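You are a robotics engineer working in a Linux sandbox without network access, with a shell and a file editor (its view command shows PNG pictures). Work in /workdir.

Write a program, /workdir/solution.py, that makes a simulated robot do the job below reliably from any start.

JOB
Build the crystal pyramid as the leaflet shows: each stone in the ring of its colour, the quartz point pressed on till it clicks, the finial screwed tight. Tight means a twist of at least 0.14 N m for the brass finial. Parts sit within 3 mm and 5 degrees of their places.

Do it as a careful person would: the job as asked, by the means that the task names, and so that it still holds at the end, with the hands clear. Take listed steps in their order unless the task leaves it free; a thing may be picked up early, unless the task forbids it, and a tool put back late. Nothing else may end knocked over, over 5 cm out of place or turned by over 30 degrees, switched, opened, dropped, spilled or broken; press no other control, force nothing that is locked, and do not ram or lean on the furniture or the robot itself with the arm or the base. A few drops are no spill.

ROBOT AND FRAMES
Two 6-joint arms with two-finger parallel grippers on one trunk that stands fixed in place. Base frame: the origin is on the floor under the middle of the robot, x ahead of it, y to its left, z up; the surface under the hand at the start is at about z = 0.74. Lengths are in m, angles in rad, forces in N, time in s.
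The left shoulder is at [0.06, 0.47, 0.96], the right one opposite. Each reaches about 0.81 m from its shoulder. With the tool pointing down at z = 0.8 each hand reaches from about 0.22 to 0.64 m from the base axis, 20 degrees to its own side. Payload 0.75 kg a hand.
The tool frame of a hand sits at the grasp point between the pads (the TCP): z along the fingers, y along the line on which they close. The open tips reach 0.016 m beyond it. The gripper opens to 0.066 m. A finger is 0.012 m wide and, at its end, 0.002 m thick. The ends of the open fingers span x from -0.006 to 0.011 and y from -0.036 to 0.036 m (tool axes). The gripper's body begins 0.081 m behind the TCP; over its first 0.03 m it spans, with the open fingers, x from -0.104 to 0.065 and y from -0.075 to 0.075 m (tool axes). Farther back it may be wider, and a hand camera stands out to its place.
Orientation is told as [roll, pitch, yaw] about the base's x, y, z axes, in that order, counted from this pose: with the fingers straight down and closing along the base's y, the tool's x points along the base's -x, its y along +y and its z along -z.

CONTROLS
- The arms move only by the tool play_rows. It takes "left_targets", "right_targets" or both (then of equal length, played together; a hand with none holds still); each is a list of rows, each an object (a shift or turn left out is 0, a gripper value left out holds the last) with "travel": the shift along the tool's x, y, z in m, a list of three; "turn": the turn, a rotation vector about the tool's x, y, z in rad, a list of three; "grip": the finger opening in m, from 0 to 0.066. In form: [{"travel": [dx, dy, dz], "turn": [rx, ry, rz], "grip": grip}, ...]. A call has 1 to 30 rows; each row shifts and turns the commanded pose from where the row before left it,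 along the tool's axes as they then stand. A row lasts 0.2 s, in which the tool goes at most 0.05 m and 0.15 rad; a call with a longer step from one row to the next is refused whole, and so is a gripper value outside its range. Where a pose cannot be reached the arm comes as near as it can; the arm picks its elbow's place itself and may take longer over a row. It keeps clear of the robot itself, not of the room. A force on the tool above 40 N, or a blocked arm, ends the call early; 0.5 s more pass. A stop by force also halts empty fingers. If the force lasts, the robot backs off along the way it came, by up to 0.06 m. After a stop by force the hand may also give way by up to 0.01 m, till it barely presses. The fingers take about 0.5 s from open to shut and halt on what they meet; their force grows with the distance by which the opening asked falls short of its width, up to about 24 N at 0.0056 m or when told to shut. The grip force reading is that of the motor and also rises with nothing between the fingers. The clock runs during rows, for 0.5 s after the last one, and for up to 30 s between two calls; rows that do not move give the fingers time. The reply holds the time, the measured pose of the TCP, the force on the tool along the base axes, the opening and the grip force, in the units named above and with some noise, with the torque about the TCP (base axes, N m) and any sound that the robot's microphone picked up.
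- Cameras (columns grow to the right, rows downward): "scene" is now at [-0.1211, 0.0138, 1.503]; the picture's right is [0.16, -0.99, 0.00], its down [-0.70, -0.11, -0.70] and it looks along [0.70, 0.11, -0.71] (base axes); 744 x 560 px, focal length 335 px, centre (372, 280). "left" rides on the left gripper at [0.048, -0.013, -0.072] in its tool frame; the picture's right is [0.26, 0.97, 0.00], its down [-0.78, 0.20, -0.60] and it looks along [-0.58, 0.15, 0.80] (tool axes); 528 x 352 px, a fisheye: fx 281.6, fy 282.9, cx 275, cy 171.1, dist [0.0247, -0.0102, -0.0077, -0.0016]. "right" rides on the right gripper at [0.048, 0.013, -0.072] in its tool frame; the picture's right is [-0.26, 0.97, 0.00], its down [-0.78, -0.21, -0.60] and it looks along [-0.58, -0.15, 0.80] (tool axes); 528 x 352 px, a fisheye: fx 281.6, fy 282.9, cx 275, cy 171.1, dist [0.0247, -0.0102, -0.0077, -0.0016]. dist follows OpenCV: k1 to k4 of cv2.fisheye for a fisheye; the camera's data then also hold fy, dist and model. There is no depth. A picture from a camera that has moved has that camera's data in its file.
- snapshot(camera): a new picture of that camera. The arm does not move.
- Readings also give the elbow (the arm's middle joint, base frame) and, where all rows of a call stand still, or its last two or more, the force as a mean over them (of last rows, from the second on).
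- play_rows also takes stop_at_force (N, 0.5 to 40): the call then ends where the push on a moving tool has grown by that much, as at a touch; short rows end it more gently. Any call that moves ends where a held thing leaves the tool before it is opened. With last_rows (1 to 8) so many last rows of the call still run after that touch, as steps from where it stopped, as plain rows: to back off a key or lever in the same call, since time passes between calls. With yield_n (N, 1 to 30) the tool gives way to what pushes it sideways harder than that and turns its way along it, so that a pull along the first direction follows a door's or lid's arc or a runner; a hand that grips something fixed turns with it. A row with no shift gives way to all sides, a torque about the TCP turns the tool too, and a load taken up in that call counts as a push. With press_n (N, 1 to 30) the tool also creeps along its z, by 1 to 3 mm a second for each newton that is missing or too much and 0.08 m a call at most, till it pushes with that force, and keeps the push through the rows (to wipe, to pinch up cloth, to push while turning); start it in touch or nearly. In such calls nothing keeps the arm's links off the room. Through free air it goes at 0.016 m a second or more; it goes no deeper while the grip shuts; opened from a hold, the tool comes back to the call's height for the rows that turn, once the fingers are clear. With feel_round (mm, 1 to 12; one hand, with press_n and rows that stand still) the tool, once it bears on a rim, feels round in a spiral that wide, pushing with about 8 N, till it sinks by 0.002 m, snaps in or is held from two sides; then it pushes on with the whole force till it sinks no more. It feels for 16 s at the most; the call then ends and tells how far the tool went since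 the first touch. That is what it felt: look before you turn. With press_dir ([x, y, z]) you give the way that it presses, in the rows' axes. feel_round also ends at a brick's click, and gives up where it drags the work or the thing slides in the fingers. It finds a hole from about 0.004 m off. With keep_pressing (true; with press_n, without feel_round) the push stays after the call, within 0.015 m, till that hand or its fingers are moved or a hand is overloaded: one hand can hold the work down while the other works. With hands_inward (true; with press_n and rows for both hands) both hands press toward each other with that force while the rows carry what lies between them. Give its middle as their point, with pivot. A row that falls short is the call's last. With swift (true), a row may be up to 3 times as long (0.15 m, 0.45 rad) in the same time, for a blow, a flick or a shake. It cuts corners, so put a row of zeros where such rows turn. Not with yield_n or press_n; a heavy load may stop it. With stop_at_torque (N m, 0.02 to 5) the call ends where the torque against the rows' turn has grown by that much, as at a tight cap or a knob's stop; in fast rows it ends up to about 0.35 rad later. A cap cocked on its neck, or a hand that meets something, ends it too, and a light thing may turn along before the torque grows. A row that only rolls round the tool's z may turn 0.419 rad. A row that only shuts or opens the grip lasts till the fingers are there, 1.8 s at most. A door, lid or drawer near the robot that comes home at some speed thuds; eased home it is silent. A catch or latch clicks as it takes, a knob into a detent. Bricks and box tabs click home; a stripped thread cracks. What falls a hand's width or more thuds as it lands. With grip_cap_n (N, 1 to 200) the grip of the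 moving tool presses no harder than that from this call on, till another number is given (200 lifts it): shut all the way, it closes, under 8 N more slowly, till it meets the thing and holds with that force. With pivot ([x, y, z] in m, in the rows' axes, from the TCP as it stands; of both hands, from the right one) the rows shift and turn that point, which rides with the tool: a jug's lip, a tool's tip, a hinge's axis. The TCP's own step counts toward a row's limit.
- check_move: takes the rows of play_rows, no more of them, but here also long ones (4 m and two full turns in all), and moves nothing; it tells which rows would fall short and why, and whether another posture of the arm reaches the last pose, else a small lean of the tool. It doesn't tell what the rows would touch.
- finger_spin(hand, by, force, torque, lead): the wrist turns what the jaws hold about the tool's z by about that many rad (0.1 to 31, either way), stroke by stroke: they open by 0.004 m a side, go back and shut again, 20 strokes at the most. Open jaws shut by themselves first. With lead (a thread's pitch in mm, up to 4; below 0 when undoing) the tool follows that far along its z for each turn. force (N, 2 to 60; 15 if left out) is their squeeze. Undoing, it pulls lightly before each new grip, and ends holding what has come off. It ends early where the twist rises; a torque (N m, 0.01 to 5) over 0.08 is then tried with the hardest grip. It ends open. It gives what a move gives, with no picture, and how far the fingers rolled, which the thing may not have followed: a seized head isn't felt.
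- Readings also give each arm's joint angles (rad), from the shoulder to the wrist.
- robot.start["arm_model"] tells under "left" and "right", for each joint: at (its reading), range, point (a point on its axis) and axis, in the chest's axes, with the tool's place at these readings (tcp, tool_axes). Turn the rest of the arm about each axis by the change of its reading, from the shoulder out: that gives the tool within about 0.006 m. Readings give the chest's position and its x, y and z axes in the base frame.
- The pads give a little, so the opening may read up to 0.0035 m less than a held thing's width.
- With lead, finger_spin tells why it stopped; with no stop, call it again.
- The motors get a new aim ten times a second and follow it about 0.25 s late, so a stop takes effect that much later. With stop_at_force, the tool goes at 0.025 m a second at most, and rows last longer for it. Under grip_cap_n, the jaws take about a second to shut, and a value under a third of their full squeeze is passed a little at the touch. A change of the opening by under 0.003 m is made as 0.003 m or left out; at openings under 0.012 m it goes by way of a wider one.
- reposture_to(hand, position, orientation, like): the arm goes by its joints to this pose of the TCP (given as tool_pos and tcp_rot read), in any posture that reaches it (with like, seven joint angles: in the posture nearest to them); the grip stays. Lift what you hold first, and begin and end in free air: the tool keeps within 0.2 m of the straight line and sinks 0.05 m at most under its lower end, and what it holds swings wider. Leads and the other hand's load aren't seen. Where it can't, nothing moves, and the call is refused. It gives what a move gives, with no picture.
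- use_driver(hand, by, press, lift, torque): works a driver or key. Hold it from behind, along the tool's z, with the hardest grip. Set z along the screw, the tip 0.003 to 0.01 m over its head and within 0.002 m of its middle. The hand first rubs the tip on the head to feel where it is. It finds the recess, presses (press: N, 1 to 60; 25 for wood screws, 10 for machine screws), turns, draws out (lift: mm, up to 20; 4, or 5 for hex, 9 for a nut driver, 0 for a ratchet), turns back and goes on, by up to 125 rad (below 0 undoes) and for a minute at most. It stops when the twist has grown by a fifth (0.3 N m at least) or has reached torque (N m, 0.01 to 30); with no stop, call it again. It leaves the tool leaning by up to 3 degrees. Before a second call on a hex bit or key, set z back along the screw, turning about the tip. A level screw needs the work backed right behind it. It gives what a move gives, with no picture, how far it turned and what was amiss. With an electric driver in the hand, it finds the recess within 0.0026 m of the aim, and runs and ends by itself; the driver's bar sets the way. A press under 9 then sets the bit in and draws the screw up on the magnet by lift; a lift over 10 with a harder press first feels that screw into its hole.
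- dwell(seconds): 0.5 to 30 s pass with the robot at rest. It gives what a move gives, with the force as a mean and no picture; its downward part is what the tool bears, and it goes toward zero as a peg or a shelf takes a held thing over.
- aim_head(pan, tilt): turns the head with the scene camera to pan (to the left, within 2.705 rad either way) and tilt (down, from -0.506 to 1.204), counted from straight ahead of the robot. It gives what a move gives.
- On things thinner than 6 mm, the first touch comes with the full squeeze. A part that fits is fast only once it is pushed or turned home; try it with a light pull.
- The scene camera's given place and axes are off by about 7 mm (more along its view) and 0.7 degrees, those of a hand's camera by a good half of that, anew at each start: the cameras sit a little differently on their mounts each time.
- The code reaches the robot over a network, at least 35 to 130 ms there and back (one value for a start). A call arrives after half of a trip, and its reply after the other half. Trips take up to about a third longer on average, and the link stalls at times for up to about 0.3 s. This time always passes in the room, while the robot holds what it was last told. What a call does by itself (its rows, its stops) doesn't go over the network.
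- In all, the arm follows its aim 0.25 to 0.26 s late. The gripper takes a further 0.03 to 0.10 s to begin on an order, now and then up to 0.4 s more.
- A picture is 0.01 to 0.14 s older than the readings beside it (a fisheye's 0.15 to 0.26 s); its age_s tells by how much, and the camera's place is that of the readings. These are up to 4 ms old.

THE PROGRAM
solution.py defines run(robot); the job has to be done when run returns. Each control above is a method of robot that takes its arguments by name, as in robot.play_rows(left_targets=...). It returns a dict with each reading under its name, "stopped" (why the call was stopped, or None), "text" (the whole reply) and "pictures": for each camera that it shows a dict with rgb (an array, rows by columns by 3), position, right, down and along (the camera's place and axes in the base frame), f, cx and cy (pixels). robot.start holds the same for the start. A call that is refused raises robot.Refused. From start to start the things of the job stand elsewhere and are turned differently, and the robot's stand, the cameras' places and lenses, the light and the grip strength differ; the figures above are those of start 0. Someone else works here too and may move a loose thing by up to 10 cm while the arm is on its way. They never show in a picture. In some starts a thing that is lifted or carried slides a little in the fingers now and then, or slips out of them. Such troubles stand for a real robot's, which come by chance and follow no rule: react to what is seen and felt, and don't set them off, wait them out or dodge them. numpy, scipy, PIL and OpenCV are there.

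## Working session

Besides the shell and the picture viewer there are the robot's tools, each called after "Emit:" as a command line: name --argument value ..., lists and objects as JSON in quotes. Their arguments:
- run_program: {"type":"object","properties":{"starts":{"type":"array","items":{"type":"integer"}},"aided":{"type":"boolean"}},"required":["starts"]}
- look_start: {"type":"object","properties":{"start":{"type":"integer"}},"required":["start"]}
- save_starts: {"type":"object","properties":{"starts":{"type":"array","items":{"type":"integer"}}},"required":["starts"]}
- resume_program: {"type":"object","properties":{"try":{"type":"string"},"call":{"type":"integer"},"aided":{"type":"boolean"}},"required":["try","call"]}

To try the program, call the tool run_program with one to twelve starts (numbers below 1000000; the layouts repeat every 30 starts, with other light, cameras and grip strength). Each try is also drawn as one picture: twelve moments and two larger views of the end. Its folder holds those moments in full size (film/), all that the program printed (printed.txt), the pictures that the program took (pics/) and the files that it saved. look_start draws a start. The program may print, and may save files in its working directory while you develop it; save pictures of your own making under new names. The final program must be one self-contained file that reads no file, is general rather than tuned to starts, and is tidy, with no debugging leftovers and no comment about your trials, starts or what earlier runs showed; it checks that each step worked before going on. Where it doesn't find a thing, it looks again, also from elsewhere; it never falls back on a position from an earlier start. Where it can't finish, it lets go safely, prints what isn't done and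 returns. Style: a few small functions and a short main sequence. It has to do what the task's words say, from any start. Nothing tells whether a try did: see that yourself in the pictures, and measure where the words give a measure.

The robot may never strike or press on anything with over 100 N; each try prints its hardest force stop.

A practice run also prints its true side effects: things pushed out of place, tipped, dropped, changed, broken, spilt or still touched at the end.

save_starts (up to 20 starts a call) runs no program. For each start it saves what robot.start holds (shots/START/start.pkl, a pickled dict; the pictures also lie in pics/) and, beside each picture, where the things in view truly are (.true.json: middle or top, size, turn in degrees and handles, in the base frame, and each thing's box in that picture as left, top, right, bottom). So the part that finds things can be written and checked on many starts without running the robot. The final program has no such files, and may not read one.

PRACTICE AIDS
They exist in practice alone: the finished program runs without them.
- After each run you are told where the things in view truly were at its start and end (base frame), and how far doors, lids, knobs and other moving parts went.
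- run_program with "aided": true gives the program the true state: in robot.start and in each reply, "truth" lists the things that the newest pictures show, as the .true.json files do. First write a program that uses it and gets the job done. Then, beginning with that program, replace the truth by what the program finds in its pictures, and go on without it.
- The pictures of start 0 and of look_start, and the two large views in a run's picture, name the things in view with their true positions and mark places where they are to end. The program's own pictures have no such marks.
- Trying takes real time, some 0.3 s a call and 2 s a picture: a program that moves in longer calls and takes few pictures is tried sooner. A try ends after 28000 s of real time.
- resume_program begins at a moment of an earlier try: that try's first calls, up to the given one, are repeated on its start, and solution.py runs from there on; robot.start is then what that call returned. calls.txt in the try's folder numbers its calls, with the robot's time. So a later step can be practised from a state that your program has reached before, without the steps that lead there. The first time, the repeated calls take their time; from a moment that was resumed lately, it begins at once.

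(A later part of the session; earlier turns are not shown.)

View /tmp/v.png

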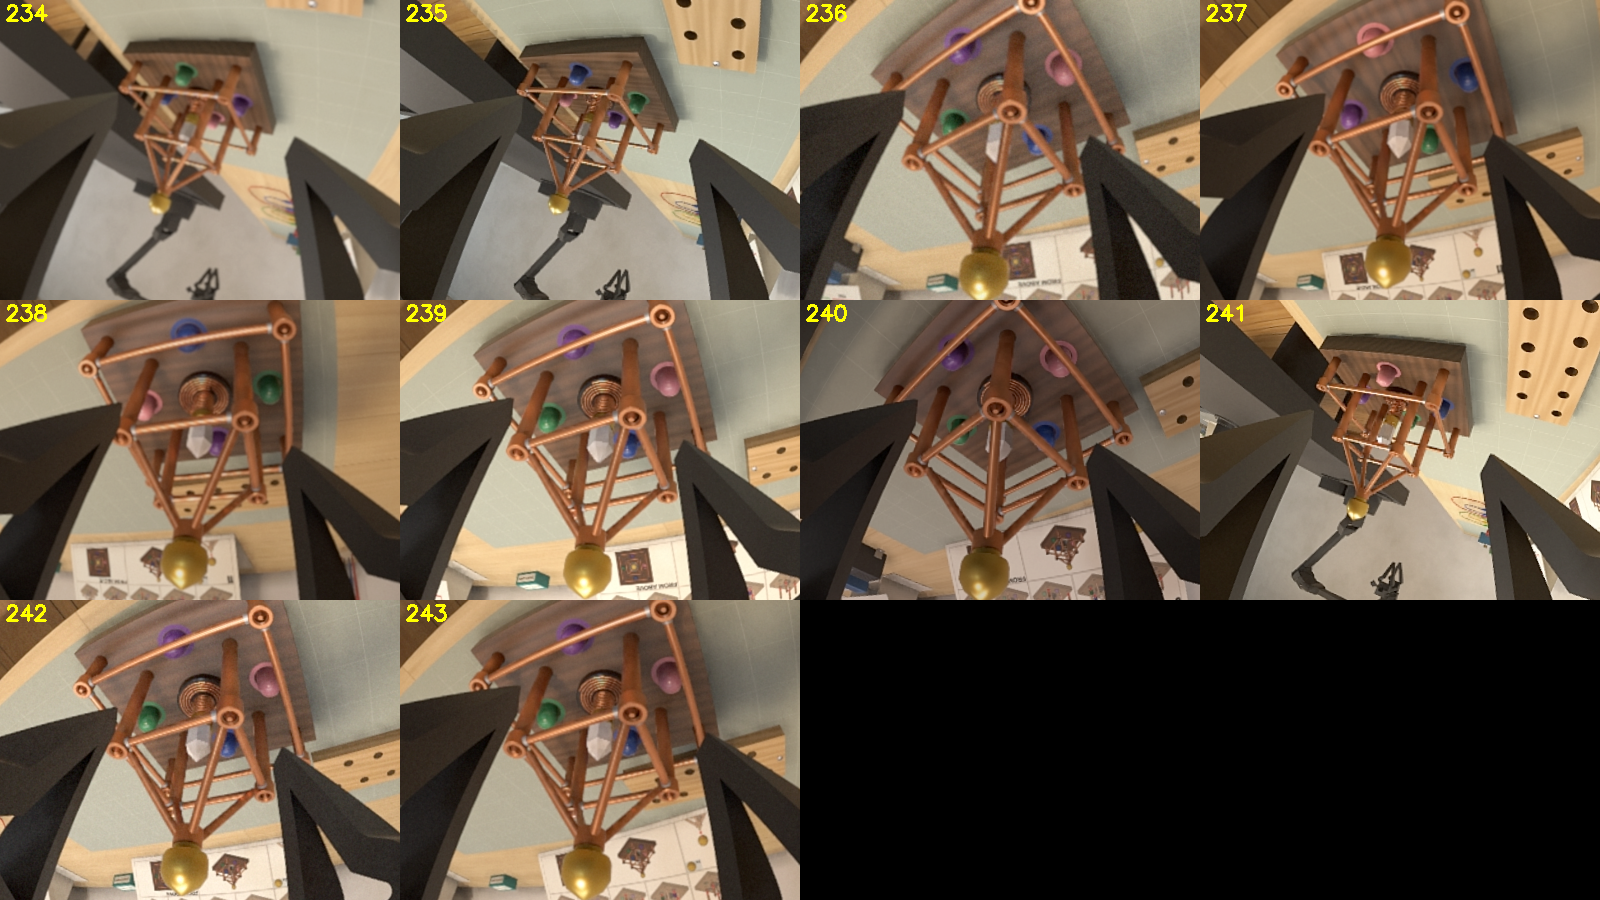

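```bash
cd /workdir; cat dev/ends.py; ls; ls -d */027* 2>/dev/null | head -20; wc -l solution.py; grep -n "open(\|np.load\|imwrite\|truth\|pickle" solution.py | head
```

```text
import sys,cv2,glob,numpy as np
ims=[]
for d in sorted(glob.glob('/workdir/runs/%s_start*'%sys.argv[1])):
    fs=sorted([f for f in glob.glob(d+'/pics/*.png') if 'scene' not in f],key=lambda f:int(f.split('/')[-1].split('_')[0]))
    im=cv2.imread(fs[-int(sys.argv[2]) if len(sys.argv)>2 else -1])[:300,70:470].copy(); im=(255*(im/255.)**0.8).astype('u1'); cv2.putText(im,d.split('start')[1],(5,20),0,0.7,(0,255,255),2); ims.append(im)
ims+=[0*ims[0]]*(-len(ims)%4)
cv2.imwrite('/tmp/v.png',np.vstack([np.hstack(ims[k:k+4]) for k in range(0,len(ims),4)]))
dev
old
pics
runs
shots
solution.py
src
start0
runs/027_start234
runs/027_start235
runs/027_start236
runs/027_start237
runs/027_start238
runs/027_start239
runs/027_start240
runs/027_start241
runs/027_start242
runs/027_start243
1981 solution.py
```

```bash
cd /workdir; for d in runs/027_start*; do echo "== $d"; tail -n 8 $d/printed.txt | cut -c1-220; done; ls runs/027_start234; grep -il click runs/027_start*/calls.txt | wc -l; tail -n 12 runs/027_start234/calls.txt | cut -c1-260; grep -n "click\|TIGHT\|tight" solution.py | head -30
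```

```text
== runs/027_start234
The pyramid is built.
== runs/027_start235
The pyramid is built.
== runs/027_start236
The pyramid is built.
== runs/027_start237
Trouble: the disc is not where it was.
Trouble: the purple stone sits askew in the fingers.
The pyramid is built.
== runs/027_start238
The pyramid is built.
== runs/027_start239
The pyramid is built.
== runs/027_start240
Trouble: the tie frame is not where it was.
The pyramid is built.
== runs/027_start241
Trouble: the fingers do not get down to the plinth.
The pyramid is built.
== runs/027_start242
The pyramid is built.
== runs/027_start243
The pyramid is built.
calls.txt
film
film.png
pics
printed.txt
solution.py
0
764 1453.6 s snapshot
765 1455.0 s reposture_to
766 1461.6 s play_rows
767 1465.1 s play_rows
768 1466.1 s play_rows
769 1467.1 s play_rows
770 1467.1 s snapshot
771 1471.2 s play_rows
772 1471.3 s snapshot
773 1477.2 s play_rows
774 1477.2 s snapshot
775 1481.3 s play_rows
1219:        """Notes whether some pictures show a part seated, and fitted. A tight finial is where the frame under it is."""
1279:        """How awkward it is to come down to a pose from some height: tight, tilted or at the end of the reach."""
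1286:        tight = np.where(gaps < LEAST_GAP, self.tolls, 0.006 / np.maximum(gaps, LEAST_GAP) - 0.2).sum()
1287:        return tight + 0.2 / slack + 20 * max(stretch - 0.52, 0) + 6 * (1 + pose[2, 2])
1694:def click_home(arm):
1695:    """Presses the quartz point down, and tells whether it clicked."""
1712:def screw_tight(bench, arm):
1928:        part.fast = part.fast or (click_home(arm) if part.shape is QUARTZ else screw_tight(bench, arm))
```

```bash
cd /workdir; sed -n 1690,1760p solution.py; sed -n 1915,1981p solution.py; for d in runs/027_start*; do cmp solution.py $d/solution.py && echo same; done | sort | uniq -c
```

```text
        arm.plumb(raised(arm.pose, seat[2, 3] + hover - part.pose[2, 3]), 0.005)
    raise Trouble(f'the {part.name} does not go home')


def click_home(arm):
    """Presses the quartz point down, and tells whether it clicked."""
    for force, wobble in ((26, 0), (30, 0.004), (32, 0.007)):
        if 'snap' not in arm.heard:
            arm.push(force, wobble)
    arm.grip(arm.load.width + SPARE_TO_LEAVE)
    return 'snap' in arm.heard


def wring(arm):
    """Twists on in small steps till the torque reads well above what is asked for. Tells whether it got firm."""
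    torques = [0, 0, 0]
    while np.mean(torques[-3:]) < FULL_TWIST and len(torques) < 20:
        arm.roll(arm.side * arm.sent[5] - 0.04)
        torques.append(arm.reply[arm.name + '_torque'][2])
    return np.mean(torques[-3:]) > FIRM_TWIST


def screw_tight(bench, arm):
    """Screws the finial on stroke by stroke, and tells whether it came down on the frame and withstood a firm twist."""
    part, gap, snug = arm.load, 0.005, False
    for _ in range(20):
        resisted = wring(arm) if snug else 'torque' in (arm.roll(-STROKE, stop_at_torque=FIRM_TWIST) or '')
        arm.grip(part.width + SPARE_TO_TAKE)
        picture = arm.picture()
        seat = bench.finial_seat(bench.spot_plinth(picture), [picture])
        pose = bench.near_seat(part, raised(seat, gap), [picture], 0.0001)
        if pose is None:
            return False
        gap = pose[2, 3] - seat[2, 3]
        if snug and resisted:
            return True
        snug = resisted and gap < 0.002
        arm.plumb(raised(arm.pose, 0.008), 0.004)
        arm.roll(STROKE)
        arm.plumb(pointing(heading(-arm.pose[:, 0]), 0, pose[:3, 3] + (0, 0, part.pinch[2] + PAD[2, 3])), 0.003)
        arm.grip(0)
    return False


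# ---------------------------------------------------------------------------------------------- the job

def calibrate(bench, arms, count):
    """Shows the plinth to each hand's camera from several sides, and works out the arms' errors. Gives the pictures."""
    taken = []
    for arm in arms:
        views = most_unlike(arm, clear_views(bench, arm, carry(bench.plinth.pose, CENTRE * MM), (0.915, 0.98)), count)
        pictures = [look_from(bench, arm, view) for view in views]
        if arm.mat is None:
            arm.mount = arm.lens = find_mount(arm, pictures)
            arm.mat = mat_colour(pictures)
            for picture in pictures:
                picture.mount = arm.mount
                picture.classify(arm.mat)
        taken += [(arm, picture) for picture in pictures]
    bench.plinth_poses.append(bench.plinth.pose)
    unused = list(taken)
    for _ in range(3):
        for arm, picture in list(unused):
            picture.pose = arm.pose_at(picture.joints) @ arm.lens
            pose, quality, information = find_plinth(picture, bench.plinth.pose, bench.things(bench.plinth))
            if quality > 0.65:
                bench.sightings.append((arm, picture.joints, len(bench.plinth_poses) - 1, inv(picture.pose) @ pose, information))
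                unused.remove((arm, picture))
        bench.put(bench.plinth, solve_offsets(bench.arms, bench.sightings, bench.plinth_poses)[-1])
    for arm, picture in taken:
        picture.pose = arm.pose_at(picture.joints) @ arm.lens
        raise Trouble(f'the {part.name} cannot be gripped again')
    pick(bench, arm, part, grasp)
    home = bench.plinth.pose @ part.seat @ inv(arm.hold)
    arm.steer(between(arm.pose, raised(home, arm.pose[2, 3] - home[2, 3]), 0.0015))
    return arm, arm


def fit_part(bench, part):
    """Seats a part, makes it fast, and checks how it sits. What is left of a lean after two more tries is put up with."""
    for tries in range(3):
        if part.pose is None:
            raise Trouble(f'the {part.name} is not to be seen')
        arm, watcher = straighten(bench, part) if part.seated else bring(bench, part)
        part.fast = part.fast or (click_home(arm) if part.shape is QUARTZ else screw_tight(bench, arm))
        let_go(bench, arm)
        picture = watcher.picture()
        as_seen = bench.spot_plinth(picture)
        picture.pose = bench.plinth.pose @ inv(as_seen) @ picture.pose
        confirm(bench, part, [picture])
        if part.fitted or (tries == 2 and part.seated and part.fast):
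            part.fitted = True
            return
    raise Trouble(f'the {part.name} does not sit right')


def fit_parts(bench, count):
    """Sees to it that the first so many parts are fitted, in the leaflet's order."""
    for part in bench.parts[:count]:
        if not part.fitted:
            fit_part(bench, part)


def persist(bench, step, *details):
    """Does a step; after any trouble it frees the hands, takes stock and tries again, unless the same one keeps coming back."""
    troubles = collections.Counter()
    while troubles.total() < 10 and max(troubles.values(), default=0) < 6:
        try:
            if troubles and bench.rack.pose is not None:
                for arm in bench.arms:
                    put_aside(bench, arm)
                take_stock(bench)
            return step(bench, *details)
        except Exception as trouble:
            print(f'Trouble: {trouble}.')
            troubles[str(trouble)] += 1
    raise Trouble('too many tries have failed')


def build(bench):
    """Fits one part after the other; before the frames go on and at the end, the work is looked over and mended."""
    for count in range(1, len(bench.parts) + 1):
        persist(bench, fit_parts, count)
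        if count == len(bench.parts) or bench.parts[count].shape is TIE:
            persist(bench, inspect)
            persist(bench, fit_parts, count)


def run(robot):
    bench = Bench(robot)
    with contextlib.suppress(Trouble):
        persist(bench, get_bearings)
        build(bench)
    for step, arm in itertools.product((put_aside, park), bench.arms):
            step(bench, arm)
    amiss = [part.name for part in bench.parts if not part.fitted]
    print(f'Not done: {", ".join(amiss)}.' if amiss else 'The pyramid is built.')
     10 same
```

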